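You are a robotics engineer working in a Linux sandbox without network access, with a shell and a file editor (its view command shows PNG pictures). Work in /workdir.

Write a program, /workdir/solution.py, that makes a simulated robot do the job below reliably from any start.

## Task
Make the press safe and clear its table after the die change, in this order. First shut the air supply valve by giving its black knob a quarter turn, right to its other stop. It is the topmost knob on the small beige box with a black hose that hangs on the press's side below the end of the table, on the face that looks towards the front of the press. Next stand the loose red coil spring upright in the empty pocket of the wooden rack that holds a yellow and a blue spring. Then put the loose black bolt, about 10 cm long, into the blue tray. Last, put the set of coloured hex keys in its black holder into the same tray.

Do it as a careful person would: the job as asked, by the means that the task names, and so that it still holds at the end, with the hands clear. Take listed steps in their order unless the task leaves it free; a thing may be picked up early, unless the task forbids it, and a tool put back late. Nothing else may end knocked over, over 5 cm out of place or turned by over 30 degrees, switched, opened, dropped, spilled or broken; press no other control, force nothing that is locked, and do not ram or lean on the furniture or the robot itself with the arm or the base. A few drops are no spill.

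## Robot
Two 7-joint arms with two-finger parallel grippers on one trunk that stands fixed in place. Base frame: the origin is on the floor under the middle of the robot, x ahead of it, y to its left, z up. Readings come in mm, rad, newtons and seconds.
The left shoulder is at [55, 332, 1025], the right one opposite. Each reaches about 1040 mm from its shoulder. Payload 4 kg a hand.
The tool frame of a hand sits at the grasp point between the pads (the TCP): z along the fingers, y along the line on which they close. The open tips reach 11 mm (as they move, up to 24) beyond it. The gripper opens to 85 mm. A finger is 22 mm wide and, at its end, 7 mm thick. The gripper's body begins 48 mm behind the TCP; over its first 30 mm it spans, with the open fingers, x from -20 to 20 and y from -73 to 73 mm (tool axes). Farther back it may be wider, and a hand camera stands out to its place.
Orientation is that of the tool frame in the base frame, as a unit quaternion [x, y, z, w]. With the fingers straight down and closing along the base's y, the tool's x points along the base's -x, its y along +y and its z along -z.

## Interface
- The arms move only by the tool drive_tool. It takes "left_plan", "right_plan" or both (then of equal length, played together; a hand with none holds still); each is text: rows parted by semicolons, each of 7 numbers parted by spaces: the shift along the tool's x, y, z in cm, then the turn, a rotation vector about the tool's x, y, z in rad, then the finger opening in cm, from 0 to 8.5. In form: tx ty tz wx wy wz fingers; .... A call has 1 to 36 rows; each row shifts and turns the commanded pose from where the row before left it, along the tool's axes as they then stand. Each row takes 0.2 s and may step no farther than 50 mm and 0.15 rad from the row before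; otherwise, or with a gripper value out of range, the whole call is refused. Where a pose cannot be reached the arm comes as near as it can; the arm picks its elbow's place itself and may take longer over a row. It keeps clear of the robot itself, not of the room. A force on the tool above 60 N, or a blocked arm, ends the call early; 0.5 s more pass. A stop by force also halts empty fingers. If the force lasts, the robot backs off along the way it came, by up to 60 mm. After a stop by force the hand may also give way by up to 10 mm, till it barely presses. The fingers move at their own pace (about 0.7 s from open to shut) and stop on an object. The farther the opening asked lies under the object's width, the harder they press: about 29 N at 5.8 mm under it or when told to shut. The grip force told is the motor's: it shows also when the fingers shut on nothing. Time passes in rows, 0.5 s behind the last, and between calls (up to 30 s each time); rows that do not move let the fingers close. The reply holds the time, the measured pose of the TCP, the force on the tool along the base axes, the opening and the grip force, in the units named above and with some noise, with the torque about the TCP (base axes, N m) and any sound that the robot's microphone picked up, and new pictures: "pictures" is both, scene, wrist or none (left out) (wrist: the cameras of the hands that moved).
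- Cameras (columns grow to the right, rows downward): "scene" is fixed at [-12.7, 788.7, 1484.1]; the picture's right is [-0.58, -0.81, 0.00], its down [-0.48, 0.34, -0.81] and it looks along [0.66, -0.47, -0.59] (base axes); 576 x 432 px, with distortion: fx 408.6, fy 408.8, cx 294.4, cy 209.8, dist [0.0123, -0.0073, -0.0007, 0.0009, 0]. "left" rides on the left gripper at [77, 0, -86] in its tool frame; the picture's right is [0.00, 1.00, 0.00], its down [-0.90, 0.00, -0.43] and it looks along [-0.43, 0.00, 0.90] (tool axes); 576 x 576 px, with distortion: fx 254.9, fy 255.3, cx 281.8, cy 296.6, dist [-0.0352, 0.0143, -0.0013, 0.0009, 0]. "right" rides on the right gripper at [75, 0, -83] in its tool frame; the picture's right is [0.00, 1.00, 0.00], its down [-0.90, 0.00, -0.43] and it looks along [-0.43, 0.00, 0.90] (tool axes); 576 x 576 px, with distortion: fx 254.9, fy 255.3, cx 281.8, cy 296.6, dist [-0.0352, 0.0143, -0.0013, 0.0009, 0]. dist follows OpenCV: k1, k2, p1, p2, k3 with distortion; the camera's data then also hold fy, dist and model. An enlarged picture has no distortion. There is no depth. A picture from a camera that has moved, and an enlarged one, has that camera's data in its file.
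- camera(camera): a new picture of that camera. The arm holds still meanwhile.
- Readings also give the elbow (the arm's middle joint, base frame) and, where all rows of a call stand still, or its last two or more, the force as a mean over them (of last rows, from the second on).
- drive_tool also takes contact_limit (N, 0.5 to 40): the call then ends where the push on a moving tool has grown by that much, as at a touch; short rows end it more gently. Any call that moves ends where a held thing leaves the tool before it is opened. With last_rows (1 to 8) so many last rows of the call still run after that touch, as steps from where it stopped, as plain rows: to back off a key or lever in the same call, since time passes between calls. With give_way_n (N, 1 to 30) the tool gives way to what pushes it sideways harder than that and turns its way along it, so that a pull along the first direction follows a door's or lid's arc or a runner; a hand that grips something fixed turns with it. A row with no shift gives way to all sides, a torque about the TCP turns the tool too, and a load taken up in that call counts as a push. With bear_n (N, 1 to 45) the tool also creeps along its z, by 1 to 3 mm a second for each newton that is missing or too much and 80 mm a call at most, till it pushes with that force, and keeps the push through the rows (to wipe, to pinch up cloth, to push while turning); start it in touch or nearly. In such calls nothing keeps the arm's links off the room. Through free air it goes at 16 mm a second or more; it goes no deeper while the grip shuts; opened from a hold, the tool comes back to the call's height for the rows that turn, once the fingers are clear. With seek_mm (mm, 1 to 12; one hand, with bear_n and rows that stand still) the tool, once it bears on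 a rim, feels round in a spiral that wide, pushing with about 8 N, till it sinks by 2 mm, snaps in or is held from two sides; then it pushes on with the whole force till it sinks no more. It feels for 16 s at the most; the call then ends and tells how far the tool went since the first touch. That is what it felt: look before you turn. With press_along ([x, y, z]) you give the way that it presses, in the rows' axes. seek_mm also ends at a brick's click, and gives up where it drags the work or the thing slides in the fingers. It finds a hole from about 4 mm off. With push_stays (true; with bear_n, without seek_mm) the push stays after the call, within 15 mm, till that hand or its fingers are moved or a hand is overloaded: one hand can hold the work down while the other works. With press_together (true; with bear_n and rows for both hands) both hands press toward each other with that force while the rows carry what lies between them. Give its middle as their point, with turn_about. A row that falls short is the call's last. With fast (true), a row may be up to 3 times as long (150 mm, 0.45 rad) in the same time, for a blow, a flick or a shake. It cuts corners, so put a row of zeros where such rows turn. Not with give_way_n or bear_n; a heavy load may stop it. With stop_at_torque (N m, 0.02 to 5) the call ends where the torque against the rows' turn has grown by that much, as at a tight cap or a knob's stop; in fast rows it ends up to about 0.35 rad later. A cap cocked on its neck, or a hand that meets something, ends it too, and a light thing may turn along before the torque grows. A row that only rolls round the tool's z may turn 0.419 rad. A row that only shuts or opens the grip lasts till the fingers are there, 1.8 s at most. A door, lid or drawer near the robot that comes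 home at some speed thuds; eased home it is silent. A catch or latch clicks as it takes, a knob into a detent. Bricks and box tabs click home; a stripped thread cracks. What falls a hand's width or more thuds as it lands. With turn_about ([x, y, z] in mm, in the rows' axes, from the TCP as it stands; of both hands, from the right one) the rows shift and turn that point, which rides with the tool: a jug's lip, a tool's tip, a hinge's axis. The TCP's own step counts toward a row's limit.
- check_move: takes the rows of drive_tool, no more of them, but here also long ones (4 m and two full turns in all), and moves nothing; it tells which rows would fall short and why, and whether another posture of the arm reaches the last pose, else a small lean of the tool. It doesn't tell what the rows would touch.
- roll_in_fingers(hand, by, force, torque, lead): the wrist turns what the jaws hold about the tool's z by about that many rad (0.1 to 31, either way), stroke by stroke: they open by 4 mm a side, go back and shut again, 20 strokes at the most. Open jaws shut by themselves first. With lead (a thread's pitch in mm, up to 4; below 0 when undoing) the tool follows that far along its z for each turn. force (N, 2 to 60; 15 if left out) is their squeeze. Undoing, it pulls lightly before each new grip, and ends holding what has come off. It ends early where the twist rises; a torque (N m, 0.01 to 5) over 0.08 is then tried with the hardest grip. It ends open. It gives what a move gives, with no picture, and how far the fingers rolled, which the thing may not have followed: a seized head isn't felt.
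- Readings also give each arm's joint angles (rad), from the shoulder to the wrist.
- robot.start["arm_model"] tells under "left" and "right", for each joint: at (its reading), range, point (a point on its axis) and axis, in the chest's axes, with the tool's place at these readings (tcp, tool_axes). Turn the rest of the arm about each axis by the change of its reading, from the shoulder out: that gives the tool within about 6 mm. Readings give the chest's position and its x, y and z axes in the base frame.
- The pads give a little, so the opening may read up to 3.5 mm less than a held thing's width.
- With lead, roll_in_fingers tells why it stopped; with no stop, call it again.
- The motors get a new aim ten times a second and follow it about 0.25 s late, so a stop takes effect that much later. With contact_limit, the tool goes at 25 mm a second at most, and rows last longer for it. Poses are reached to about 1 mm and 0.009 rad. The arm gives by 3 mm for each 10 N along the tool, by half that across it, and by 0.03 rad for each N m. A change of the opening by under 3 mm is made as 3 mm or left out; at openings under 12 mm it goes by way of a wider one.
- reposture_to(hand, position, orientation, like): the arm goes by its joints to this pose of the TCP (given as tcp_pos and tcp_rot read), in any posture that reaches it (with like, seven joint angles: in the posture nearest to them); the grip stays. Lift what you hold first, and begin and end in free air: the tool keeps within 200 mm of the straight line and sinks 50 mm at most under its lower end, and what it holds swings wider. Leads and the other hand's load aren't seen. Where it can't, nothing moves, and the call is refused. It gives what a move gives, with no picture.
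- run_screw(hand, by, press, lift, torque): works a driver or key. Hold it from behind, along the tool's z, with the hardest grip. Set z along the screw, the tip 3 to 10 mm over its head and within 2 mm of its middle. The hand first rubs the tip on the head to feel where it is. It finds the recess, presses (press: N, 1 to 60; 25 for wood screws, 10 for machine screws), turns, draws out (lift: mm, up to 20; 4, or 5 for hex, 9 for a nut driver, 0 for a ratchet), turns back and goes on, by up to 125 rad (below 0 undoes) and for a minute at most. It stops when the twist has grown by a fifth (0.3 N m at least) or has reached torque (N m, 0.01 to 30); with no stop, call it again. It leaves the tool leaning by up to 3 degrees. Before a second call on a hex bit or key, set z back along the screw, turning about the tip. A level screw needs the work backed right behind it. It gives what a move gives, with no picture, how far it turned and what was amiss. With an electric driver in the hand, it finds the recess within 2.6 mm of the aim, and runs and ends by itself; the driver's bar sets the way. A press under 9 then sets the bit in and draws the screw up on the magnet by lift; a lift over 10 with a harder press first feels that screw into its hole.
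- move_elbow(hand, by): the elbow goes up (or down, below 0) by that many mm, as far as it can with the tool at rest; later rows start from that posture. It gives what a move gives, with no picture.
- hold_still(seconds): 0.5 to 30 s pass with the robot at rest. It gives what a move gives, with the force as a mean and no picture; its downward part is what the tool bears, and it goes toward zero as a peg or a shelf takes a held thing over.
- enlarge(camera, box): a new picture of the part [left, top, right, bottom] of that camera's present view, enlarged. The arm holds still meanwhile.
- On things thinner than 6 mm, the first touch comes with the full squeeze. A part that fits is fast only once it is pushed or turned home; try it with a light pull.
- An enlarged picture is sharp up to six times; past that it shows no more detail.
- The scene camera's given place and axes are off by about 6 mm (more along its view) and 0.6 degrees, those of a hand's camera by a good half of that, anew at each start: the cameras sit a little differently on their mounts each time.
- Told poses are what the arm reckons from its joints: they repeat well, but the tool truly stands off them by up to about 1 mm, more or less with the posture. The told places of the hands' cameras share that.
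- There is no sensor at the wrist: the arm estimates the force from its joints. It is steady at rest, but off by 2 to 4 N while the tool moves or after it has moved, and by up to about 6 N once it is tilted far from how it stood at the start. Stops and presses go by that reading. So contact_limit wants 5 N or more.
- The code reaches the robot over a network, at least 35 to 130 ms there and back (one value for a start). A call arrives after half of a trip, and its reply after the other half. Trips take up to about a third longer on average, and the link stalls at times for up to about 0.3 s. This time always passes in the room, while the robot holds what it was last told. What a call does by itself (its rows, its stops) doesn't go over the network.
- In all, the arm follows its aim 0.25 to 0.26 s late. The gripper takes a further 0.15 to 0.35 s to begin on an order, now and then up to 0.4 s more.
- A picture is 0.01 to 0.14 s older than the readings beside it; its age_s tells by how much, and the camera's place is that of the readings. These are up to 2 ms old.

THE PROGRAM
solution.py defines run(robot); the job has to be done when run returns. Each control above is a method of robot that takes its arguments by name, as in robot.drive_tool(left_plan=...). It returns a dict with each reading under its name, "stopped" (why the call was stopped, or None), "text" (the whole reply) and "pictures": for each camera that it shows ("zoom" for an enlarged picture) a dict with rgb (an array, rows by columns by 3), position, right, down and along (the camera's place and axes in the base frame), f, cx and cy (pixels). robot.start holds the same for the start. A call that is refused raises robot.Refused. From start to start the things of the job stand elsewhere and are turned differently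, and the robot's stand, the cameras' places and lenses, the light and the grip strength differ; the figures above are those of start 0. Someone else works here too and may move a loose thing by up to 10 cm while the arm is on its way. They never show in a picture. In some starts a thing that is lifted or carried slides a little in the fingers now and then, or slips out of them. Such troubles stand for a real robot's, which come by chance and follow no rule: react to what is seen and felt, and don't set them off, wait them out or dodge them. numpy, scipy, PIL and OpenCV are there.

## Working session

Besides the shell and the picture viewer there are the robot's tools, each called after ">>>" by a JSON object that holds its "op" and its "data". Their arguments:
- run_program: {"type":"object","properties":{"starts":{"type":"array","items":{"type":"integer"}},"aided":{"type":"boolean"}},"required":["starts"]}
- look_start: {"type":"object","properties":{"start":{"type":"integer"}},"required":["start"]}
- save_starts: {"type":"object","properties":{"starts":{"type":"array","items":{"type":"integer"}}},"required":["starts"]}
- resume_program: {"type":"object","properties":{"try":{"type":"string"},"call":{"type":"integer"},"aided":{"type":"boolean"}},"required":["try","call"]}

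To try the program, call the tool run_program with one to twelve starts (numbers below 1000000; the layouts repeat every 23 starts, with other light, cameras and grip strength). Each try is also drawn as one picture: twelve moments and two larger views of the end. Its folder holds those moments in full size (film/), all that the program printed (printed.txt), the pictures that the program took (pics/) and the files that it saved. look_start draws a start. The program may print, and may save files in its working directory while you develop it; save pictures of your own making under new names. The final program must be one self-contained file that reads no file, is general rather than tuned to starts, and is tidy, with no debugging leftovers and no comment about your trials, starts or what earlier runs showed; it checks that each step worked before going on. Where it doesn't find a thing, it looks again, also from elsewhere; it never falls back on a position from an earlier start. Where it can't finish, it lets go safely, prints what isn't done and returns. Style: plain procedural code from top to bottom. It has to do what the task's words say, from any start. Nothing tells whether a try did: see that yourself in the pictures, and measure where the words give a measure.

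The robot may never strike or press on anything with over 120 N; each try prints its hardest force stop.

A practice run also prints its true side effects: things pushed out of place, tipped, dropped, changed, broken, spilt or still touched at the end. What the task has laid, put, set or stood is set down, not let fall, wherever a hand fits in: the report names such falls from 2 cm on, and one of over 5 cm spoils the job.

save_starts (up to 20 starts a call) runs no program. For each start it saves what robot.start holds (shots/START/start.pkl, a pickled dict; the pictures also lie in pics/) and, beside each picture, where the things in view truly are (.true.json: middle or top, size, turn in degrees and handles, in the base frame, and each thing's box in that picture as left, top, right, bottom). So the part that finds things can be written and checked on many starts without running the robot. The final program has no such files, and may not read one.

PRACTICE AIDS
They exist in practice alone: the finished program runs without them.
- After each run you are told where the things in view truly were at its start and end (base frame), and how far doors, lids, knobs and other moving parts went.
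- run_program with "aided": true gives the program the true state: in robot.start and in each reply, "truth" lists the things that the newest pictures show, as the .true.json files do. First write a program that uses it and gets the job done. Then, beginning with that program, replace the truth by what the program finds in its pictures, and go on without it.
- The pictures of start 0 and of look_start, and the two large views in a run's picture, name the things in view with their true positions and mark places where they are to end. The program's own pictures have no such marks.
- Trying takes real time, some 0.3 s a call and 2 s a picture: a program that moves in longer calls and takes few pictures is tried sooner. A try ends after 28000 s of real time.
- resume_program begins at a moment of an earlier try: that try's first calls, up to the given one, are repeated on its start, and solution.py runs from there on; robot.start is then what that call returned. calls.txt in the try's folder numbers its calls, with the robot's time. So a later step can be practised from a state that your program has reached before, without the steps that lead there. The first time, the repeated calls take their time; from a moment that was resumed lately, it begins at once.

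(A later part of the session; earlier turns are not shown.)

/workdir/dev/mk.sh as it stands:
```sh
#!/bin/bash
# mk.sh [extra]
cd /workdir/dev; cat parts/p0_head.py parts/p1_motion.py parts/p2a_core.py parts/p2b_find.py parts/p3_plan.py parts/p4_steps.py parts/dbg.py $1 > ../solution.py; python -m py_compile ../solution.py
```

>>> {"op": "run_program", "data": {"starts": [690,691,692,696,697,698,703,704,706,710,712,726], "aided": true}}

```text
start 690: the program ran to its end; ended at 140 s after 33 calls; force stops 0; side effects: none; picture: runs/032_start690/film.png
truly, at the start (base frame, mm): air supply valve middle [504.0, 311.0, 533.0], turned to 45.0 degrees (shut -45.0, open 45.0); die spring middle [848.0, 349.0, 945.0], turned -134.0 degrees; free spring pocket top [831.0, 180.0, 911.0], turned 135.0 degrees; short slot bolt middle [493.0, 515.0, 950.0], turned 121.0 degrees; parts tray middle [706.0, 621.0, 937.0], turned -116.0 degrees; hex key set middle [938.0, 487.0, 914.0], turned 27.0 degrees
truly, at the end (base frame, mm): air supply valve middle [504.0, 311.0, 533.0], turned to 45.0 degrees (shut -45.0, open 45.0); die spring middle [848.0, 349.0, 945.0], turned -134.0 degrees; free spring pocket top [831.0, 180.0, 911.0], turned 135.0 degrees; short slot bolt middle [493.0, 515.0, 950.0], turned 121.0 degrees; parts tray middle [706.0, 621.0, 937.0], turned -116.0 degrees; hex key set middle [938.0, 487.0, 914.0], turned 27.0 degrees; die spring middle [872.0, 221.0, 957.0], turned 135.0 degrees; die spring middle [913.0, 262.0, 957.0], turned 135.0 degrees; spring rack middle [872.0, 221.0, 922.0], turned -135.0 degrees; small step block middle [881.0, 542.0, 917.0], turned -110.0 degrees; rear heel block middle [1057.0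, 492.0, 909.0], turned -135.0 degrees
truly, parts that move: air supply valve turns from -45 (shut) to 45 (open) degrees: 45 at the start, 45 to 45 on the way, 45 at the end
keys 0.55+ 0.64+ 0.22 0.61+ 0.19 0.65+ | bolt 0.55+ 0.30 0.69+ 0.59+ 0.71+ 0.31 | spring 0.80+ 0.80+ 0.46!! 0.71+ 0.45+ 0.80+ |

start 691: the program ran to its end; ended at 158 s after 38 calls; force stops 0; side effects: none; picture: runs/032_start691/film.png
truly, at the start (base frame, mm): air supply valve middle [626.0, -37.0, 533.0], turned to 45.0 degrees (shut -45.0, open 45.0); die spring middle [885.0, -282.0, 945.0], turned 160.0 degrees; free spring pocket top [765.0, -360.0, 911.0], turned 90.0 degrees; short slot bolt middle [693.0, -98.0, 950.0], turned 54.0 degrees; parts tray middle [983.0, 76.0, 937.0], turned -79.0 degrees; hex key set middle [950.0, -166.0, 914.0], turned -72.0 degrees
truly, at the end (base frame, mm): air supply valve middle [626.0, -37.0, 533.0], turned to 45.0 degrees (shut -45.0, open 45.0); die spring middle [885.0, -282.0, 945.0], turned 160.0 degrees; free spring pocket top [765.0, -360.0, 911.0], turned 90.0 degrees; short slot bolt middle [693.0, -98.0, 950.0], turned 54.0 degrees; parts tray middle [983.0, 76.0, 937.0], turned -79.0 degrees; hex key set middle [950.0, -166.0, 914.0], turned -72.0 degrees; die spring middle [823.0, -360.0, 957.0], turned 90.0 degrees; die spring middle [881.0, -360.0, 957.0], turned 90.0 degrees; spring rack middle [823.0, -360.0, 922.0], turned 180.0 degrees
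truly, parts that move: air supply valve turns from -45 (shut) to 45 (open) degrees: 45 at the start, 45 to 45 on the way, 45 at the end
keys 0.72+ 0.67+ 0.68+ 0.74+ 0.33 0.63+ | bolt 0.60+ 0.62+ 0.45+ 0.34 0.62+ 0.59+ | spring 0.78+ 0.79+ 0.52+ 0.81+ 0.81+ 0.68+ |

start 692: the program ran to its end; ended at 145 s after 33 calls; force stops 0; side effects: none; picture: runs/032_start692/film.png
truly, at the start (base frame, mm): air supply valve middle [626.0, -87.0, 533.0], turned to 45.0 degrees (shut -45.0, open 45.0); die spring middle [736.0, -232.0, 945.0], turned -11.0 degrees; free spring pocket top [765.0, -410.0, 911.0], turned 90.0 degrees; short slot bolt middle [771.0, -46.0, 950.0], turned -179.0 degrees; parts tray middle [946.0, -2.0, 937.0], turned 17.0 degrees; hex key set middle [990.0, -369.0, 914.0], turned -72.0 degrees
truly, at the end (base frame, mm): air supply valve middle [626.0, -87.0, 533.0], turned to 45.0 degrees (shut -45.0, open 45.0); die spring middle [736.0, -232.0, 945.0], turned -11.0 degrees; free spring pocket top [765.0, -410.0, 911.0], turned 90.0 degrees; short slot bolt middle [771.0, -46.0, 950.0], turned -179.0 degrees; parts tray middle [946.0, -2.0, 937.0], turned 17.0 degrees; hex key set middle [990.0, -369.0, 914.0], turned -72.0 degrees; die spring middle [823.0, -410.0, 957.0], turned 90.0 degrees; die spring middle [881.0, -410.0, 957.0], turned 90.0 degrees; spring rack middle [823.0, -410.0, 922.0], turned 180.0 degrees
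truly, parts that move: air supply valve turns from -45 (shut) to 45 (open) degrees: 45 at the start, 45 to 45 on the way, 45 at the end
keys 0.64+ 0.61+ 0.41 0.68+ 0.24 0.61+ | bolt 0.66+ 0.45+ 0.63+ 0.62+ 0.72+ 0.41 | spring 0.78+ 0.78+ 0.77+ 0.58+ 0.82+ 0.56+ |

start 696: the program ran to its end; ended at 148 s after 32 calls; force stops 0; side effects: none; picture: runs/032_start696/film.png
truly, at the start (base frame, mm): air supply valve middle [626.0, -87.0, 533.0], turned to 45.0 degrees (shut -45.0, open 45.0); die spring middle [904.0, -312.0, 945.0], turned -83.0 degrees; free spring pocket top [765.0, -410.0, 911.0], turned 90.0 degrees; short slot bolt middle [760.0, 74.0, 950.0], turned 1.0 degrees; parts tray middle [1007.0, -14.0, 937.0], turned -62.0 degrees; hex key set middle [985.0, -222.0, 914.0], turned -94.0 degrees
truly, at the end (base frame, mm): air supply valve middle [626.0, -87.0, 533.0], turned to 45.0 degrees (shut -45.0, open 45.0); die spring middle [904.0, -312.0, 945.0], turned -83.0 degrees; free spring pocket top [765.0, -410.0, 911.0], turned 90.0 degrees; short slot bolt middle [760.0, 74.0, 950.0], turned 1.0 degrees; parts tray middle [1007.0, -14.0, 937.0], turned -62.0 degrees; hex key set middle [985.0, -222.0, 914.0], turned -94.0 degrees; die spring middle [823.0, -410.0, 957.0], turned 90.0 degrees; die spring middle [881.0, -410.0, 957.0], turned 90.0 degrees; spring rack middle [823.0, -410.0, 922.0], turned 180.0 degrees
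truly, parts that move: air supply valve turns from -45 (shut) to 45 (open) degrees: 45 at the start, 45 to 45 on the way, 45 at the end
keys 0.60+ 0.52+ 0.59+ 0.66+ 0.23 0.35 | bolt 0.62+ 0.32 0.66+ 0.34 0.42 0.36 | spring 0.80+ 0.80+ 0.70+ 0.82+ 0.69+ 0.74+ |

start 697: the program ran to its end; ended at 142 s after 32 calls; force stops 0; side effects: none; picture: runs/032_start697/film.png
truly, at the start (base frame, mm): air supply valve middle [504.0, 311.0, 533.0], turned to 45.0 degrees (shut -45.0, open 45.0); die spring middle [795.0, 403.0, 945.0], turned 36.0 degrees; free spring pocket top [831.0, 180.0, 911.0], turned 135.0 degrees; short slot bolt middle [580.0, 371.0, 950.0], turned 125.0 degrees; parts tray middle [765.0, 702.0, 937.0], turned 66.0 degrees; hex key set middle [761.0, 288.0, 914.0], turned 63.0 degrees
truly, at the end (base frame, mm): air supply valve middle [504.0, 311.0, 533.0], turned to 45.0 degrees (shut -45.0, open 45.0); die spring middle [795.0, 403.0, 945.0], turned 36.0 degrees; free spring pocket top [831.0, 180.0, 911.0], turned 135.0 degrees; short slot bolt middle [580.0, 371.0, 950.0], turned 125.0 degrees; parts tray middle [765.0, 702.0, 937.0], turned 66.0 degrees; hex key set middle [761.0, 288.0, 914.0], turned 63.0 degrees; die spring middle [872.0, 221.0, 957.0], turned 135.0 degrees; die spring middle [913.0, 262.0, 957.0], turned 135.0 degrees; spring rack middle [872.0, 221.0, 922.0], turned -135.0 degrees; small step block middle [881.0, 542.0, 917.0], turned -110.0 degrees; rear heel block middle [1057.0, 492.0, 909.0], turned -135.0 degrees
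truly, parts that move: air supply valve turns from -45 (shut) to 45 (open) degrees: 45 at the start, 45 to 45 on the way, 45 at the end
keys 0.51+ 0.44+ 0.48+ 0.54+ 0.50+ 0.63+ | bolt 0.60+ 0.47+ 0.43 0.68+ 0.62+ 0.30 | spring 0.77+ 0.81+ 0.62+ 0.66+ 0.71+ 0.60+ |

start 698: the program ran to its end; ended at 161 s after 38 calls; force stops 0; side effects: none; picture: runs/032_start698/film.png
truly, at the start (base frame, mm): air supply valve middle [626.0, -36.0, 533.0], turned to 45.0 degrees (shut -45.0, open 45.0); die spring middle [790.0, -248.0, 945.0], turned -91.0 degrees; free spring pocket top [765.0, -360.0, 911.0], turned 90.0 degrees; short slot bolt middle [734.0, -12.0, 950.0], turned 54.0 degrees; parts tray middle [1015.0, 49.0, 937.0], turned 103.0 degrees; hex key set middle [965.0, -285.0, 914.0], turned -104.0 degrees
truly, at the end (base frame, mm): air supply valve middle [626.0, -36.0, 533.0], turned to 45.0 degrees (shut -45.0, open 45.0); die spring middle [790.0, -248.0, 945.0], turned -91.0 degrees; free spring pocket top [765.0, -360.0, 911.0], turned 90.0 degrees; short slot bolt middle [734.0, -12.0, 950.0], turned 54.0 degrees; parts tray middle [1015.0, 49.0, 937.0], turned 103.0 degrees; hex key set middle [965.0, -285.0, 914.0], turned -104.0 degrees; die spring middle [823.0, -360.0, 957.0], turned 90.0 degrees; die spring middle [881.0, -360.0, 957.0], turned 90.0 degrees; spring rack middle [823.0, -360.0, 922.0], turned -180.0 degrees
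truly, parts that move: air supply valve turns from -45 (shut) to 45 (open) degrees: 45 at the start, 45 to 45 on the way, 45 at the end
keys 0.65+ 0.61+ 0.26 0.71+ 0.50+ 0.46+ | bolt 0.58+ 0.47+ 0.38 0.33 0.61+ 0.37 | spring 0.75+ 0.78+ 0.67+ 0.80+ 0.74+ 0.71+ |

start 703: the program ran to its end; ended at 144 s after 32 calls; force stops 0; side effects: none; picture: runs/032_start703/film.png
truly, at the start (base frame, mm): air supply valve middle [626.0, -87.0, 533.0], turned to 45.0 degrees (shut -45.0, open 45.0); die spring middle [773.0, -325.0, 945.0], turned 114.0 degrees; free spring pocket top [765.0, -410.0, 911.0], turned 90.0 degrees; short slot bolt middle [739.0, -105.0, 950.0], turned 110.0 degrees; parts tray middle [1019.0, -10.0, 937.0], turned 74.0 degrees; hex key set middle [985.0, -260.0, 914.0], turned -165.0 degrees
truly, at the end (base frame, mm): air supply valve middle [626.0, -87.0, 533.0], turned to 45.0 degrees (shut -45.0, open 45.0); die spring middle [773.0, -325.0, 945.0], turned 114.0 degrees; free spring pocket top [765.0, -410.0, 911.0], turned 90.0 degrees; short slot bolt middle [739.0, -105.0, 950.0], turned 110.0 degrees; parts tray middle [1019.0, -10.0, 937.0], turned 74.0 degrees; hex key set middle [985.0, -260.0, 914.0], turned -165.0 degrees; die spring middle [823.0, -410.0, 957.0], turned 90.0 degrees; die spring middle [881.0, -410.0, 957.0], turned 90.0 degrees; spring rack middle [823.0, -410.0, 922.0], turned 180.0 degrees
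truly, parts that move: air supply valve turns from -45 (shut) to 45 (open) degrees: 45 at the start, 45 to 45 on the way, 45 at the end
keys 0.43+ 0.45+ 0.59+ 0.43+ 0.25 0.60+ | bolt 0.58+ 0.67+ 0.47+ 0.29 0.61+ 0.49+ | spring 0.74+ 0.79+ 0.77+ 0.47+ 0.72+ 0.69+ |

start 704: the program ran to its end; ended at 144 s after 33 calls; force stops 0; side effects: none; picture: runs/032_start704/film.png
truly, at the start (base frame, mm): air supply valve middle [626.0, -137.0, 533.0], turned to 45.0 degrees (shut -45.0, open 45.0); die spring middle [907.0, -317.0, 945.0], turned 18.0 degrees; free spring pocket top [764.0, -460.0, 911.0], turned 90.0 degrees; short slot bolt middle [769.0, -21.0, 950.0], turned -78.0 degrees; parts tray middle [999.0, -48.0, 937.0], turned 9.0 degrees; hex key set middle [1033.0, -410.0, 914.0], turned -157.0 degrees
truly, at the end (base frame, mm): air supply valve middle [626.0, -137.0, 533.0], turned to 45.0 degrees (shut -45.0, open 45.0); die spring middle [907.0, -317.0, 945.0], turned 18.0 degrees; free spring pocket top [764.0, -460.0, 911.0], turned 90.0 degrees; short slot bolt middle [769.0, -21.0, 950.0], turned -78.0 degrees; parts tray middle [999.0, -48.0, 937.0], turned 9.0 degrees; hex key set middle [1033.0, -410.0, 914.0], turned -157.0 degrees; die spring middle [822.0, -460.0, 957.0], turned 90.0 degrees; spring rack middle [822.0, -460.0, 922.0], turned 180.0 degrees; die spring middle [880.0, -460.0, 957.0], turned 90.0 degrees
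truly, parts that move: air supply valve turns from -45 (shut) to 45 (open) degrees: 45 at the start, 45 to 45 on the way, 45 at the end
keys 0.54+ 0.23 0.20 0.59+ 0.20 0.43+ | bolt 0.75+ 0.33 0.63+ 0.51+ 0.59+ 0.30 | spring 0.76+ 0.79+ 0.77+ 0.79+ 0.53+ 0.72+ |

start 706: the program ran to its end; ended at 142 s after 33 calls; force stops 0; side effects: none; picture: runs/032_start706/film.png
truly, at the start (base frame, mm): air supply valve middle [626.0, -136.0, 533.0], turned to 45.0 degrees (shut -45.0, open 45.0); die spring middle [726.0, -361.0, 945.0], turned 121.0 degrees; free spring pocket top [765.0, -460.0, 911.0], turned 90.0 degrees; short slot bolt middle [789.0, -148.0, 950.0], turned -38.0 degrees; parts tray middle [1004.0, -53.0, 937.0], turned -48.0 degrees; hex key set middle [1054.0, -427.0, 914.0], turned -36.0 degrees
truly, at the end (base frame, mm): air supply valve middle [626.0, -136.0, 533.0], turned to 45.0 degrees (shut -45.0, open 45.0); die spring middle [726.0, -361.0, 945.0], turned 121.0 degrees; free spring pocket top [765.0, -460.0, 911.0], turned 90.0 degrees; short slot bolt middle [789.0, -148.0, 950.0], turned -38.0 degrees; parts tray middle [1004.0, -53.0, 937.0], turned -48.0 degrees; hex key set middle [1054.0, -427.0, 914.0], turned -36.0 degrees; die spring middle [823.0, -460.0, 957.0], turned 90.0 degrees; spring rack middle [823.0, -460.0, 922.0], turned -180.0 degrees; die spring middle [881.0, -460.0, 957.0], turned 90.0 degrees
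truly, parts that move: air supply valve turns from -45 (shut) to 45 (open) degrees: 45 at the start, 45 to 45 on the way, 45 at the end
keys 0.51+ 0.22 0.27 0.66+ 0.23 0.66+ | bolt 0.64+ 0.63+ 0.45+ 0.33 0.52+ 0.33 | spring 0.79+ 0.79+ 0.80+ 0.57+ 0.80+ 0.46+ |

start 710: the program ran to its end; ended at 145 s after 33 calls; force stops 0; side effects: none; picture: runs/032_start710/film.png
truly, at the start (base frame, mm): air supply valve middle [576.0, -137.0, 533.0], turned to 45.0 degrees (shut -45.0, open 45.0); die spring middle [666.0, -344.0, 945.0], turned 65.0 degrees; free spring pocket top [714.0, -460.0, 911.0], turned 90.0 degrees; short slot bolt middle [721.0, -185.0, 950.0], turned 148.0 degrees; parts tray middle [1008.0, -53.0, 937.0], turned 98.0 degrees; hex key set middle [913.0, -278.0, 914.0], turned -52.0 degrees
truly, at the end (base frame, mm): air supply valve middle [576.0, -137.0, 533.0], turned to 45.0 degrees (shut -45.0, open 45.0); die spring middle [666.0, -344.0, 945.0], turned 65.0 degrees; free spring pocket top [714.0, -460.0, 911.0], turned 90.0 degrees; short slot bolt middle [721.0, -185.0, 950.0], turned 148.0 degrees; parts tray middle [1008.0, -53.0, 937.0], turned 98.0 degrees; hex key set middle [913.0, -278.0, 914.0], turned -52.0 degrees; die spring middle [772.0, -460.0, 957.0], turned 90.0 degrees; die spring middle [830.0, -460.0, 957.0], turned 90.0 degrees; spring rack middle [772.0, -460.0, 922.0], turned 180.0 degrees
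truly, parts that move: air supply valve turns from -45 (shut) to 45 (open) degrees: 45 at the start, 45 to 45 on the way, 45 at the end
keys 0.69+ 0.67+ 0.70+ 0.71+ 0.30 0.67+ | bolt 0.63+ 0.68+ 0.47+ 0.33 0.69+ 0.60+ | spring 0.76+ 0.81+ 0.78+ 0.51+ 0.77+ 0.35+ |

start 712: the program ran to its end; ended at 146 s after 33 calls; force stops 0; side effects: none; picture: runs/032_start712/film.png
truly, at the start (base frame, mm): air supply valve middle [576.0, -137.0, 533.0], turned to 45.0 degrees (shut -45.0, open 45.0); die spring middle [855.0, -364.0, 945.0], turned 161.0 degrees; free spring pocket top [714.0, -460.0, 911.0], turned 90.0 degrees; short slot bolt middle [723.0, -102.0, 950.0], turned 170.0 degrees; parts tray middle [903.0, -43.0, 937.0], turned 11.0 degrees; hex key set middle [943.0, -428.0, 914.0], turned 49.0 degrees
truly, at the end (base frame, mm): air supply valve middle [576.0, -137.0, 533.0], turned to 45.0 degrees (shut -45.0, open 45.0); die spring middle [855.0, -364.0, 945.0], turned 161.0 degrees; free spring pocket top [714.0, -460.0, 911.0], turned 90.0 degrees; short slot bolt middle [723.0, -102.0, 950.0], turned 170.0 degrees; parts tray middle [903.0, -43.0, 937.0], turned 11.0 degrees; hex key set middle [943.0, -428.0, 914.0], turned 49.0 degrees; die spring middle [772.0, -460.0, 957.0], turned 90.0 degrees; die spring middle [830.0, -460.0, 957.0], turned 90.0 degrees; spring rack middle [772.0, -460.0, 922.0], turned 180.0 degrees
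truly, parts that move: air supply valve turns from -45 (shut) to 45 (open) degrees: 45 at the start, 45 to 45 on the way, 45 at the end
keys 0.59+ 0.46+ 0.28 0.60+ 0.25 0.47+ | bolt 0.60+ 0.49+ 0.58+ 0.39 0.68+ 0.36 | spring 0.76+ 0.79+ 0.64+ 0.79+ 0.55+ 0.77+ |

start 726: the program ran to its end; ended at 147 s after 32 calls; force stops 0; side effects: none; picture: runs/032_start726/film.png
truly, at the start (base frame, mm): air supply valve middle [626.0, -86.0, 533.0], turned to 45.0 degrees (shut -45.0, open 45.0); die spring middle [773.0, -325.0, 945.0], turned 114.0 degrees; free spring pocket top [765.0, -410.0, 911.0], turned 90.0 degrees; short slot bolt middle [739.0, -105.0, 950.0], turned 110.0 degrees; parts tray middle [1019.0, -10.0, 937.0], turned 74.0 degrees; hex key set middle [985.0, -260.0, 914.0], turned -165.0 degrees
truly, at the end (base frame, mm): air supply valve middle [626.0, -86.0, 533.0], turned to 45.0 degrees (shut -45.0, open 45.0); die spring middle [773.0, -325.0, 945.0], turned 114.0 degrees; free spring pocket top [765.0, -410.0, 911.0], turned 90.0 degrees; short slot bolt middle [739.0, -105.0, 950.0], turned 110.0 degrees; parts tray middle [1019.0, -10.0, 937.0], turned 74.0 degrees; hex key set middle [985.0, -260.0, 914.0], turned -165.0 degrees; die spring middle [823.0, -410.0, 957.0], turned 90.0 degrees; die spring middle [881.0, -410.0, 957.0], turned 90.0 degrees; spring rack middle [823.0, -410.0, 922.0], turned -180.0 degrees
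truly, parts that move: air supply valve turns from -45 (shut) to 45 (open) degrees: 45 at the start, 45 to 45 on the way, 45 at the end
keys 0.44+ 0.53+ 0.61+ 0.48+ 0.23 0.61+ | bolt 0.62+ 0.67+ 0.51+ 0.31 0.64+ 0.50+ | spring 0.76+ 0.80+ 0.78+ 0.43+ 0.76+ 0.70+ |
```

```bash
cd /workdir/dev; ./mk.sh
```

```text
(no output)
```

>>> {"op": "run_program", "data": {"starts": [1001,1002,1003,1004,1005,1006,1007,1008,1009,1010,1011,1012], "aided": true}}

```text
start 1001: the program ran to its end; ended at 231 s after 105 calls; force stops 0; side effects: none; picture: runs/033_start1001/film.png
truly, at the start (base frame, mm): air supply valve middle [504.0, 311.0, 533.0], turned to 45.0 degrees (shut -45.0, open 45.0); die spring middle [754.0, 231.0, 945.0], turned -136.0 degrees; free spring pocket top [831.0, 180.0, 911.0], turned 135.0 degrees; short slot bolt middle [574.0, 363.0, 950.0], turned -124.0 degrees; parts tray middle [765.0, 673.0, 937.0], turned -14.0 degrees; hex key set middle [815.0, 324.0, 914.0], turned -173.0 degrees
truly, at the end (base frame, mm): air supply valve middle [504.0, 311.0, 533.0], turned to -45.0 degrees (shut -45.0, open 45.0); die spring middle [830.0, 180.0, 957.0], turned -103.0 degrees; free spring pocket top [831.0, 180.0, 911.0], turned 135.0 degrees; short slot bolt middle [758.0, 738.0, 954.0], turned -105.0 degrees; parts tray middle [765.0, 673.0, 937.0], turned -14.0 degrees; hex key set middle [763.0, 658.0, 918.0], turned -164.0 degrees
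truly, parts that move: air supply valve turns from -45 (shut) to 45 (open) degrees: 45 at the start, -45 to 45 on the way, -45 at the end
move-spring/l/c2/t30 move-bolt/l/c5/t30 move-keys/l/c5/t25

start 1002: the program ran to its end; ended at 437 s after 176 calls; force stops 0; side effects: none; picture: runs/033_start1002/film.png
truly, at the start (base frame, mm): air supply valve middle [626.0, -87.0, 533.0], turned to 45.0 degrees (shut -45.0, open 45.0); die spring middle [773.0, -325.0, 945.0], turned 114.0 degrees; free spring pocket top [765.0, -410.0, 911.0], turned 90.0 degrees; short slot bolt middle [739.0, -105.0, 950.0], turned 110.0 degrees; parts tray middle [1019.0, -10.0, 937.0], turned 74.0 degrees; hex key set middle [985.0, -260.0, 914.0], turned -165.0 degrees
truly, at the end (base frame, mm): air supply valve middle [626.0, -87.0, 533.0], turned to -45.0 degrees (shut -45.0, open 45.0); die spring middle [763.0, -410.0, 957.0], turned 106.0 degrees; free spring pocket top [765.0, -410.0, 911.0], turned 90.0 degrees; short slot bolt middle [956.0, -21.0, 954.0], turned 106.0 degrees; parts tray middle [1020.0, -13.0, 937.0], turned 74.0 degrees; hex key set middle [1052.0, -10.0, 918.0], turned -157.0 degrees
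truly, parts that move: air supply valve turns from -45 (shut) to 45 (open) degrees: 45 at the start, -45 to 45 on the way, -45 at the end
move-spring/r/c2/t30 move-bolt/r/c6/t55 move-keys/r/c4/t50 move-tray/l/c4/t60 move-keys/r/c5/t30 move-tray/l/c4/t60

start 1003: the program ran to its end; ended at 527 s after 229 calls; force stops 0; side effects: none; picture: runs/033_start1003/film.png
truly, at the start (base frame, mm): air supply valve middle [626.0, -137.0, 533.0], turned to 45.0 degrees (shut -45.0, open 45.0); die spring middle [907.0, -317.0, 945.0], turned 18.0 degrees; free spring pocket top [764.0, -460.0, 911.0], turned 90.0 degrees; short slot bolt middle [769.0, -21.0, 950.0], turned -78.0 degrees; parts tray middle [999.0, -48.0, 937.0], turned 9.0 degrees; hex key set middle [1033.0, -410.0, 914.0], turned -157.0 degrees
truly, at the end (base frame, mm): air supply valve middle [626.0, -137.0, 533.0], turned to -45.0 degrees (shut -45.0, open 45.0); die spring middle [766.0, -464.0, 957.0], turned 13.0 degrees; free spring pocket top [764.0, -460.0, 911.0], turned 90.0 degrees; short slot bolt middle [987.0, -114.0, 954.0], turned -92.0 degrees; parts tray middle [1001.0, -48.0, 937.0], turned 9.0 degrees; hex key set middle [996.0, -19.0, 918.0], turned -170.0 degrees
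truly, parts that move: air supply valve turns from -45 (shut) to 45 (open) degrees: 45 at the start, -45 to 45 on the way, -45 at the end
move-spring/r/c2/t40 move-bolt/r/c5/t60 drag-keys/r/c5/t64 move-keys/r/c4/t50 move-tray/r/c4/t55 move-tray/r/c3/t45 move-keys/r/c5/t30 move-tray/r/c4/t55 move-tray/r/c4/t55

start 1004: the program ran to its end; ended at 393 s after 175 calls; force stops 0; side effects: none; picture: runs/033_start1004/film.png
truly, at the start (base frame, mm): air supply valve middle [626.0, -87.0, 533.0], turned to 45.0 degrees (shut -45.0, open 45.0); die spring middle [727.0, -317.0, 945.0], turned 88.0 degrees; free spring pocket top [765.0, -410.0, 911.0], turned 90.0 degrees; short slot bolt middle [801.0, -27.0, 950.0], turned 152.0 degrees; parts tray middle [939.0, -39.0, 937.0], turned 179.0 degrees; hex key set middle [821.0, -243.0, 914.0], turned -85.0 degrees
truly, at the end (base frame, mm): air supply valve middle [626.0, -87.0, 533.0], turned to -45.0 degrees (shut -45.0, open 45.0); die spring middle [765.0, -410.0, 957.0], turned 83.0 degrees; free spring pocket top [765.0, -410.0, 911.0], turned 90.0 degrees; short slot bolt middle [917.0, -100.0, 954.0], turned 170.0 degrees; parts tray middle [939.0, -40.0, 937.0], turned 179.0 degrees; hex key set middle [943.0, -9.0, 918.0], turned 9.0 degrees
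truly, parts that move: air supply valve turns from -45 (shut) to 45 (open) degrees: 45 at the start, -45 to 45 on the way, -45 at the end
move-spring/r/c2/t30 move-bolt/r/c5/t50 move-keys/r/c6/t45 move-tray/r/c3/t50 move-keys/r/c6/t35 move-keys/r/c6/t35 move-tray/r/c3/t45

start 1005: the program ran to its end; ended at 433 s after 191 calls; force stops 0; side effects: none; picture: runs/033_start1005/film.png
truly, at the start (base frame, mm): air supply valve middle [626.0, -137.0, 533.0], turned to 45.0 degrees (shut -45.0, open 45.0); die spring middle [726.0, -361.0, 945.0], turned 120.0 degrees; free spring pocket top [764.0, -460.0, 911.0], turned 90.0 degrees; short slot bolt middle [789.0, -148.0, 950.0], turned -38.0 degrees; parts tray middle [1004.0, -53.0, 937.0], turned -48.0 degrees; hex key set middle [1054.0, -427.0, 914.0], turned -36.0 degrees
truly, at the end (base frame, mm): air supply valve middle [626.0, -137.0, 533.0], turned to -45.0 degrees (shut -45.0, open 45.0); die spring middle [763.0, -461.0, 957.0], turned 115.0 degrees; free spring pocket top [764.0, -460.0, 911.0], turned 90.0 degrees; short slot bolt middle [950.0, -76.0, 954.0], turned -32.0 degrees; parts tray middle [1006.0, -50.0, 937.0], turned -47.0 degrees; hex key set middle [1039.0, -39.0, 918.0], turned 4.0 degrees
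truly, parts that move: air supply valve turns from -45 (shut) to 45 (open) degrees: 45 at the start, -45 to 45 on the way, -45 at the end
move-spring/r/c2/t30 move-bolt/r/c5/t50 move-keys/r/c7/t65 move-tray/r/c5/t55 move-keys/r/c6/t35 move-tray/r/c5/t55 move-tray/r/c5/t55

start 1006: the program ran to its end; ended at 365 s after 156 calls; force stops 0; side effects: none; picture: runs/033_start1006/film.png
truly, at the start (base frame, mm): air supply valve middle [626.0, -37.0, 533.0], turned to 45.0 degrees (shut -45.0, open 45.0); die spring middle [887.0, -279.0, 945.0], turned 133.0 degrees; free spring pocket top [765.0, -360.0, 911.0], turned 90.0 degrees; short slot bolt middle [705.0, 38.0, 950.0], turned 116.0 degrees; parts tray middle [910.0, 33.0, 937.0], turned -81.0 degrees; hex key set middle [743.0, -242.0, 914.0], turned -116.0 degrees
truly, at the end (base frame, mm): air supply valve middle [626.0, -37.0, 533.0], turned to -45.0 degrees (shut -45.0, open 45.0); die spring middle [765.0, -362.0, 957.0], turned 153.0 degrees; free spring pocket top [765.0, -360.0, 911.0], turned 90.0 degrees; short slot bolt middle [862.0, -4.0, 954.0], turned 99.0 degrees; parts tray middle [914.0, 32.0, 937.0], turned -80.0 degrees; hex key set middle [942.0, 50.0, 918.0], turned -130.0 degrees
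truly, parts that move: air supply valve turns from -45 (shut) to 45 (open) degrees: 45 at the start, -45 to 45 on the way, -45 at the end
move-spring/r/c2/t40 move-bolt/r/c5/t40 move-tray/l/c3/t45 move-keys/r/c6/t30 move-tray/l/c3/t45

start 1007: the program ran to its end; ended at 290 s after 107 calls; force stops 0; side effects: none; picture: runs/033_start1007/film.png
truly, at the start (base frame, mm): air supply valve middle [504.0, 311.0, 533.0], turned to 45.0 degrees (shut -45.0, open 45.0); die spring middle [691.0, 316.0, 945.0], turned -122.0 degrees; free spring pocket top [831.0, 180.0, 911.0], turned 135.0 degrees; short slot bolt middle [690.0, 529.0, 950.0], turned 75.0 degrees; parts tray middle [793.0, 699.0, 937.0], turned -7.0 degrees; hex key set middle [754.0, 388.0, 914.0], turned 88.0 degrees
truly, at the end (base frame, mm): air supply valve middle [504.0, 311.0, 533.0], turned to -45.0 degrees (shut -45.0, open 45.0); die spring middle [831.0, 180.0, 957.0], turned -99.0 degrees; free spring pocket top [831.0, 180.0, 911.0], turned 135.0 degrees; short slot bolt middle [779.0, 762.0, 954.0], turned 83.0 degrees; parts tray middle [793.0, 699.0, 937.0], turned -7.0 degrees; hex key set middle [791.0, 685.0, 918.0], turned 13.0 degrees
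truly, parts that move: air supply valve turns from -45 (shut) to 45 (open) degrees: 45 at the start, -45 to 45 on the way, -45 at the end
move-spring/l/c2/t30 move-bolt/l/c5/t40 move-keys/l/c6/t30

start 1008: the program ran to its end; ended at 251 s after 107 calls; force stops 0; side effects: none; picture: runs/033_start1008/film.png
truly, at the start (base frame, mm): air supply valve middle [504.0, 311.0, 533.0], turned to 45.0 degrees (shut -45.0, open 45.0); die spring middle [649.0, 290.0, 945.0], turned 128.0 degrees; free spring pocket top [831.0, 180.0, 911.0], turned 135.0 degrees; short slot bolt middle [695.0, 493.0, 950.0], turned 99.0 degrees; parts tray middle [770.0, 667.0, 937.0], turned 54.0 degrees; hex key set middle [914.0, 422.0, 914.0], turned 177.0 degrees
truly, at the end (base frame, mm): air supply valve middle [504.0, 311.0, 533.0], turned to -45.0 degrees (shut -45.0, open 45.0); die spring middle [830.0, 179.0, 957.0], turned 151.0 degrees; free spring pocket top [831.0, 180.0, 911.0], turned 135.0 degrees; short slot bolt middle [707.0, 684.0, 954.0], turned 142.0 degrees; parts tray middle [770.0, 667.0, 937.0], turned 54.0 degrees; hex key set middle [796.0, 649.0, 918.0], turned -126.0 degrees
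truly, parts that move: air supply valve turns from -45 (shut) to 45 (open) degrees: 45 at the start, -45 to 45 on the way, -45 at the end
move-spring/l/c2/t30 move-bolt/l/c5/t30 move-keys/l/c5/t35

start 1009: the program ran to its end; ended at 945 s after 425 calls; force stops 0; side effects: none; picture: runs/033_start1009/film.png
truly, at the start (base frame, mm): air supply valve middle [576.0, -137.0, 533.0], turned to 45.0 degrees (shut -45.0, open 45.0); die spring middle [666.0, -344.0, 945.0], turned 65.0 degrees; free spring pocket top [714.0, -460.0, 911.0], turned 90.0 degrees; short slot bolt middle [721.0, -185.0, 950.0], turned 148.0 degrees; parts tray middle [1008.0, -53.0, 937.0], turned 98.0 degrees; hex key set middle [913.0, -278.0, 914.0], turned -52.0 degrees
truly, at the end (base frame, mm): air supply valve middle [576.0, -137.0, 533.0], turned to -45.0 degrees (shut -45.0, open 45.0); die spring middle [714.0, -462.0, 957.0], turned 59.0 degrees; free spring pocket top [714.0, -460.0, 911.0], turned 90.0 degrees; short slot bolt middle [726.0, -182.0, 950.0], turned 146.0 degrees; parts tray middle [1008.0, -53.0, 937.0], turned 98.0 degrees; hex key set middle [913.0, -278.0, 914.0], turned -52.0 degrees
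truly, parts that move: air supply valve turns from -45 (shut) to 45 (open) degrees: 45 at the start, -45 to 45 on the way, -45 at the end
move-spring/r/c2/t30 move-bolt/r/c6/t55 move-bolt/r/c6/t55 move-bolt/r/c6/t55 move-bolt/r/c6/t55 move-bolt/r/c6/t55 move-bolt/r/c6/t55 move-bolt/r/c6/t55 move-bolt/r/c6/t55 move-bolt/r/c6/t55 move-bolt/r/c6/t55 move-bolt/r/c6/t55 move-bolt/r/c6/t55 move-bolt/r/c6/t55 move-bolt/r/c6/t55 move-bolt/r/c6/t55 move-bolt/r/c6/t55 Not done: putting the bolt into the tray (too many attempts failed).
Not done: putting the hex keys into the tray (it has to wait for the step before).

start 1010: the program ran to its end; ended at 248 s after 107 calls; force stops 0; side effects: none; picture: runs/033_start1010/film.png
truly, at the start (base frame, mm): air supply valve middle [469.0, 347.0, 533.0], turned to 45.0 degrees (shut -45.0, open 45.0); die spring middle [654.0, 333.0, 945.0], turned 135.0 degrees; free spring pocket top [795.0, 216.0, 911.0], turned 135.0 degrees; short slot bolt middle [595.0, 436.0, 950.0], turned -164.0 degrees; parts tray middle [715.0, 739.0, 937.0], turned 115.0 degrees; hex key set middle [745.0, 408.0, 914.0], turned 7.0 degrees
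truly, at the end (base frame, mm): air supply valve middle [469.0, 347.0, 533.0], turned to -45.0 degrees (shut -45.0, open 45.0); die spring middle [796.0, 215.0, 957.0], turned 169.0 degrees; free spring pocket top [795.0, 216.0, 911.0], turned 135.0 degrees; short slot bolt middle [673.0, 693.0, 954.0], turned -152.0 degrees; parts tray middle [715.0, 739.0, 937.0], turned 115.0 degrees; hex key set middle [748.0, 742.0, 918.0], turned 5.0 degrees
truly, parts that move: air supply valve turns from -45 (shut) to 45 (open) degrees: 45 at the start, -45 to 45 on the way, -45 at the end
move-spring/l/c2/t30 move-bolt/l/c5/t30 move-keys/l/c5/t30

start 1011: the program ran to its end; ended at 440 s after 183 calls; force stops 0; side effects: none; picture: runs/033_start1011/film.png
truly, at the start (base frame, mm): air supply valve middle [576.0, -137.0, 533.0], turned to 45.0 degrees (shut -45.0, open 45.0); die spring middle [855.0, -364.0, 945.0], turned 161.0 degrees; free spring pocket top [714.0, -460.0, 911.0], turned 90.0 degrees; short slot bolt middle [723.0, -102.0, 950.0], turned 170.0 degrees; parts tray middle [903.0, -43.0, 937.0], turned 11.0 degrees; hex key set middle [943.0, -428.0, 914.0], turned 49.0 degrees; die spring middle [772.0, -460.0, 957.0], turned 90.0 degrees
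truly, at the end (base frame, mm): air supply valve middle [576.0, -137.0, 533.0], turned to -45.0 degrees (shut -45.0, open 45.0); die spring middle [715.0, -460.0, 957.0], turned 169.0 degrees; free spring pocket top [714.0, -460.0, 911.0], turned 90.0 degrees; short slot bolt middle [890.0, 18.0, 954.0], turned 179.0 degrees; parts tray middle [900.0, -46.0, 937.0], turned 11.0 degrees; hex key set middle [908.0, -76.0, 918.0], turned 12.0 degrees
truly, parts that move: air supply valve turns from -45 (shut) to 45 (open) degrees: 45 at the start, -45 to 45 on the way, -45 at the end
move-spring/r/c2/t35 move-bolt/r/c5/t45 drag-keys/r/c5/t44 move-keys/r/c5/t50 move-tray/r/c3/t45 move-keys/r/c5/t35 move-tray/r/c3/t45

start 1012: the program ran to its end; ended at 318 s after 129 calls; force stops 0; side effects: none; picture: runs/033_start1012/film.png
truly, at the start (base frame, mm): air supply valve middle [504.0, 311.0, 533.0], turned to 45.0 degrees (shut -45.0, open 45.0); die spring middle [848.0, 349.0, 945.0], turned -134.0 degrees; free spring pocket top [831.0, 180.0, 911.0], turned 135.0 degrees; short slot bolt middle [494.0, 515.0, 950.0], turned 121.0 degrees; parts tray middle [706.0, 621.0, 937.0], turned -116.0 degrees; hex key set middle [938.0, 486.0, 914.0], turned 27.0 degrees
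truly, at the end (base frame, mm): air supply valve middle [504.0, 311.0, 533.0], turned to -45.0 degrees (shut -45.0, open 45.0); die spring middle [831.0, 180.0, 957.0], turned -105.0 degrees; free spring pocket top [831.0, 180.0, 911.0], turned 135.0 degrees; short slot bolt middle [772.0, 617.0, 954.0], turned 162.0 degrees; parts tray middle [706.0, 621.0, 937.0], turned -116.0 degrees; hex key set middle [679.0, 636.0, 918.0], turned 24.0 degrees
truly, parts that move: air supply valve turns from -45 (shut) to 45 (open) degrees: 45 at the start, -45 to 45 on the way, -45 at the end; right run button slides from 0 (shut) to 6 (open) mm: -0 at the start, -0 to -0 on the way, -0 at the end
move-spring/l/c2/t30 move-bolt/l/c5/t45 move-keys/l/c8/t40 move-keys/l/c5/t15
```

```bash
cd /workdir; awk '/PLAN move-bolt/{n++} n>=1&&n<=2' runs/033_start1009/debug.txt | cut -c1-210; grep -n "bolt over" -A1 runs/033_start1009/debug.txt | grep locate | cut -c1-170; grep "locate tray" runs/033_start1009/debug.txt | head -5 | cut -c1-170
```

```text
PLAN move-bolt/r/c6/t55 from [ 720.01 -184.97  900.  ] to [949.39 -31.06 904.  ]
  [71] 185.7 drive r [ 657.3 -250.7 1197. ] w44.3 g0.0 F[0.4, 3.2, -0.3]  
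  [74] 192.9 drive r [ 651.1 -194.6 1102.9] w44.3 g0.1 F[-1.6, 0.4, 0.3]  
  [75] picture bolt back 130 bolt [ 721. -185.  950.] 148
     locate bolt [0.57] ([721.0, -185.0, 950.0], 58, 'up 1.0') err 0.4 -0.2 0.0 yaw 0.2 moved 1 0.6s
  [76] 195.3 drive r [ 686.7 -189.6 1031.7] w44.3 g0.0 F[-1.1, 0.7, 0.9]  
  [77] picture bolt back 50 bolt [ 721. -185.  950.] 148
     locate bolt [0.56] ([721.0, -185.0, 950.0], 59, 'up 1.0') err 0.0 -0.3 0.0 yaw 0.6 moved 0 0.7s
  [78] 198.8 drive r [ 710.4 -185.8  987.4] w44.3 g0.1 F[0.7, 2.0, 2.1]  
  [79] 200.8 drive r [ 710.4 -186.1  987.4] w15.7 g39.4 F[0.6, 1.7, 2.0]  
  [80] 202.4 drive r [ 710.4 -186.9 1082.4] w15.7 g40.0 F[1.2, 0.2, -1.4]  
  [81] 205.2 drive r [ 938.6  -33.  1081.5] w15.7 g39.9 F[-1.5, 2.1, -1.4]  
  [82] picture bolt over bolt [ 949.  -30. 1043.] 159
     locate tray [0.2, 0.45] ([1010.0, -52.0, 938.0], 97, 'up 1.0') err 0.4 -2.1 0.0 yaw -0.7 moved 209 2.2s
  [83] 211.1 drive r [ 711.  -185.6 1082.3] w15.7 g39.6 F[0.8, 1.2, -3.1]  
  [84] 215.2 drive r [ 710.  -185.5  997.1] w15.7 g40.1 F[1.5, 0.1, -0.2]  
  [85] 217.5 drive r [ 710.5 -186.   987.7] w15.7 g40.3 F[-0.2, 1.0, 0.0] stopped in row 8 (right hand): the force on the tool changed by as much as was asked; the  
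  [86] 219.5 drive r [ 710.7 -185.8  986.1] w32.1 g0.2 F[0.3, 2.2, 1.9]  
  [87] 221.0 drive r [ 669.6 -192.6 1066.3] w32.1 g0.0 F[0.8, -0.1, 0.6]  
  [88] 222.4 drive r [ 669.7 -192.2 1066.1] w85.3 g0.1 F[0.7, 0.1, 0.6]  
  [89] picture bolt left bolt [ 721. -185.  950.] 148
     locate bolt [0.58] ([721.0, -184.0, 950.0], 60, 'up 1.0') err 0.2 -1.0 0.0 yaw 1.8 moved 1 0.6s
  [92] picture stock
     locate rack [0.51, 0.51] ([772.0, -458.0, 922.0], 0, 'up 1.0') err -0.3 2.0 0.0 yaw 0.2 moved 3 3.5s
     locate tray [0.35, 0.34] ([982.0, -86.0, 938.0], 8, 'up 1.0') err -28.8 29.9 0.0 yaw 89.7 BAD moved 3 1.9s
     locate spring [0.55] ([714.0, -460.0, 956.0], -9, 'up 1.0') err 1.8 0.8 -0.5 yaw 0.0 moved 1 0.5s
     locate keys [0.69] ([911.0, -276.0, 914.0], -52, 'up 1.0') err -2.6 -0.3 0.0 yaw -0.5 moved 1 0.4s
     locate bolt [0.57] ([721.0, -185.0, 950.0], 60, 'up 1.0') err -0.0 -0.2 0.0 yaw 2.4 moved 1 0.5s
PLAN move-bolt/r/c6/t55 from [ 721.36 -184.08  900.  ] to [949.39 -31.06 904.  ]
  [93] 241.1 drive r [ 657.5 -251.2 1197. ] w44.3 g0.0 F[1.7, 0.9, 2.3]  
  [96] 247.7 drive r [ 652.  -195.  1103.1] w44.3 g0.1 F[-0.9, 2.1, 0.8]  
  [97] picture bolt back 130 bolt [ 721. -185.  950.] 148
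     locate bolt [0.56] ([721.0, -185.0, 950.0], 56, 'up 1.0') err 0.0 -0.4 0.0 yaw -1.8 moved 2 0.6s
  [98] 249.9 drive r [ 688.  -189.2 1032.4] w44.3 g0.1 F[-1.1, 0.9, 0.3]  
  [99] picture bolt back 50 bolt [ 721. -185.  950.] 148
     locate bolt [0.55] ([721.0, -184.0, 950.0], 56, 'up 1.0') err 1.0 -0.8 0.0 yaw -2.0 moved 1 0.6s
  [100] 253.3 drive r [ 710.2 -185.   986.5] w44.3 g0.1 F[-1.7, 0.8, 2.5]  
  [101] 254.8 drive r [ 710.2 -184.5  986.3] w15.7 g39.7 F[-1.2, 0.5, 2.9]  
  [102] 256.4 drive r [ 710.2 -184.8 1082.4] w15.7 g39.6 F[0.2, 1.0, -2.4]  
  [103] 259.4 drive r [ 940.3  -35.3 1080.6] w15.7 g40.1 F[-0.8, 0.9, -3.0]  
  [104] picture bolt over bolt [ 951.  -32. 1044.] 160
     locate tray [0.22, 0.5] ([1013.0, -52.0, 938.0], 97, 'up 1.0') err -0.2 -5.1 0.0 yaw -0.6 moved 212 1.9s
  [105] 265.0 drive r [ 710.6 -183.7 1082.1] w15.7 g40.3 F[-0.4, 0.2, -1.9]  
  [106] 269.9 drive r [ 710.4 -185.6  996.5] w15.7 g39.4 F[0.0, 1.2, -1.1]  
  [107] 272.4 drive r [ 710.3 -184.8  986.9] w15.7 g40.2 F[0.7, 0.1, 0.6] stopped in row 9 (right hand): the force on the tool changed by as much as was asked; the  
  [108] 273.6 drive r [ 710.4 -184.7  987.1] w32.1 g0.0 F[0.1, -0.3, 1.4]  
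  [109] 275.8 drive r [ 669.3 -188.3 1065.1] w32.1 g0.0 F[0.1, 0.4, 1.0]  
  [110] 278.2 drive r [ 669.  -189.1 1066.3] w85.3 g0.1 F[1.2, 0.7, 2.8]  
  [111] picture bolt left bolt [ 722. -184.  950.] 146
     locate bolt [0.56] ([722.0, -184.0, 950.0], 57, 'up 1.0') err -0.3 0.1 0.0 yaw 0.5 moved 2 0.5s
  [114] picture stock
     locate rack [0.51] ([772.0, -458.0, 922.0], 0, 'up 1.0') err 0.3 1.7 0.0 yaw 0.2 moved 3 0.4s
     locate tray [0.36, 0.33] ([982.0, -87.0, 938.0], 8, 'up 1.0') err -29.8 30.3 0.0 yaw 89.6 BAD moved 2 1.0s
     locate spring [0.55] ([714.0, -460.0, 956.0], -9, 'up 1.0') err 1.6 0.8 -0.5 yaw -0.0 moved 1 0.3s
     locate keys [0.69] ([911.0, -276.0, 914.0], -52, 'up 1.0') err -2.6 -0.2 0.0 yaw -0.5 moved 1 0.3s
     locate bolt [0.56] ([721.0, -184.0, 950.0], 57, 'up 1.0') err 0.7 0.2 0.0 yaw 1.0 moved 1 0.3s
84-     locate tray [0.2, 0.45] ([1010.0, -52.0, 938.0], 97, 'up 1.0') err 0.4 -2.1 0.0 yaw -0.7 moved 209 2.2s
112-     locate tray [0.22, 0.5] ([1013.0, -52.0, 938.0], 97, 'up 1.0') err -0.2 -5.1 0.0 yaw -0.6 moved 212 1.9s
140-     locate tray [0.3, 0.49] ([1011.0, -53.0, 938.0], 97, 'up 1.0') err -0.9 -3.3 0.0 yaw -0.5 moved 210 1.5s
168-     locate tray [0.35, 0.5] ([1010.0, -54.0, 938.0], 98, 'up 1.0') err -1.5 -1.9 0.0 yaw 0.4 moved 210 1.6s
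196-     locate tray [0.3, 0.51] ([1011.0, -54.0, 938.0], 98, 'up 1.0') err -1.2 -2.5 0.0 yaw 0.3 moved 210 1.4s
224-     locate tray [0.31, 0.49] ([1011.0, -54.0, 938.0], 98, 'up 1.0') err -1.7 -2.7 0.0 yaw 0.1 moved 210 1.4s
252-     locate tray [0.31, 0.45] ([1013.0, -53.0, 938.0], 98, 'up 1.0') err -0.4 -4.8 0.0 yaw -0.4 moved 212 1.2s
280-     locate tray [0.3, 0.49] ([1010.0, -54.0, 938.0], 98, 'up 1.0') err -1.8 -2.2 0.0 yaw 0.1 moved 210 1.3s
308-     locate tray [0.3, 0.51] ([1011.0, -55.0, 938.0], 98, 'up 1.0') err -2.0 -2.4 0.0 yaw 0.2 moved 210 1.2s
336-     locate tray [0.31, 0.49] ([1010.0, -54.0, 938.0], 98, 'up 1.0') err -1.4 -2.3 0.0 yaw 0.0 moved 210 1.1s
364-     locate tray [0.29, 0.5] ([1010.0, -55.0, 938.0], 98, 'up 1.0') err -2.1 -1.3 0.0 yaw 0.2 moved 209 1.2s
392-     locate tray [0.29, 0.49] ([1011.0, -54.0, 938.0], 98, 'up 1.0') err -1.5 -2.6 0.0 yaw -0.3 moved 209 1.2s
420-     locate tray [0.21, 0.48] ([1013.0, -53.0, 938.0], 97, 'up 1.0') err -0.5 -4.6 0.0 yaw -0.9 moved 211 1.1s
448-     locate tray [0.13, 0.47] ([1012.0, -53.0, 938.0], 98, 'up 1.0') err -0.6 -4.3 0.0 yaw -0.2 moved 212 2.1s
476-     locate tray [0.31, 0.5] ([1013.0, -52.0, 938.0], 97, 'up 1.0') err 0.1 -4.6 0.0 yaw -0.5 moved 211 1.3s
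504-     locate tray [0.13, 0.49] ([1011.0, -53.0, 938.0], 98, 'up 1.0') err -0.2 -3.2 0.0 yaw -0.3 moved 210 1.1s
     locate tray [0.35] ([982.0, -87.0, 938.0], 9, 'up 1.0') err -29.8 30.2 0.0 yaw -89.3 BAD  1.3s
     locate tray [0.35, 0.33] ([982.0, -86.0, 938.0], 8, 'up 1.0') err -28.9 29.9 0.0 yaw 89.6 BAD moved 3 3.6s
     locate tray [0.36, 0.36] ([982.0, -86.0, 938.0], 7, 'up 1.0') err -29.0 29.9 0.0 yaw 89.4 BAD moved 4 1.8s
     locate tray [0.2, 0.45] ([1010.0, -52.0, 938.0], 97, 'up 1.0') err 0.4 -2.1 0.0 yaw -0.7 moved 209 2.2s
     locate tray [0.35, 0.34] ([982.0, -86.0, 938.0], 8, 'up 1.0') err -28.8 29.9 0.0 yaw 89.7 BAD moved 3 1.9s
```

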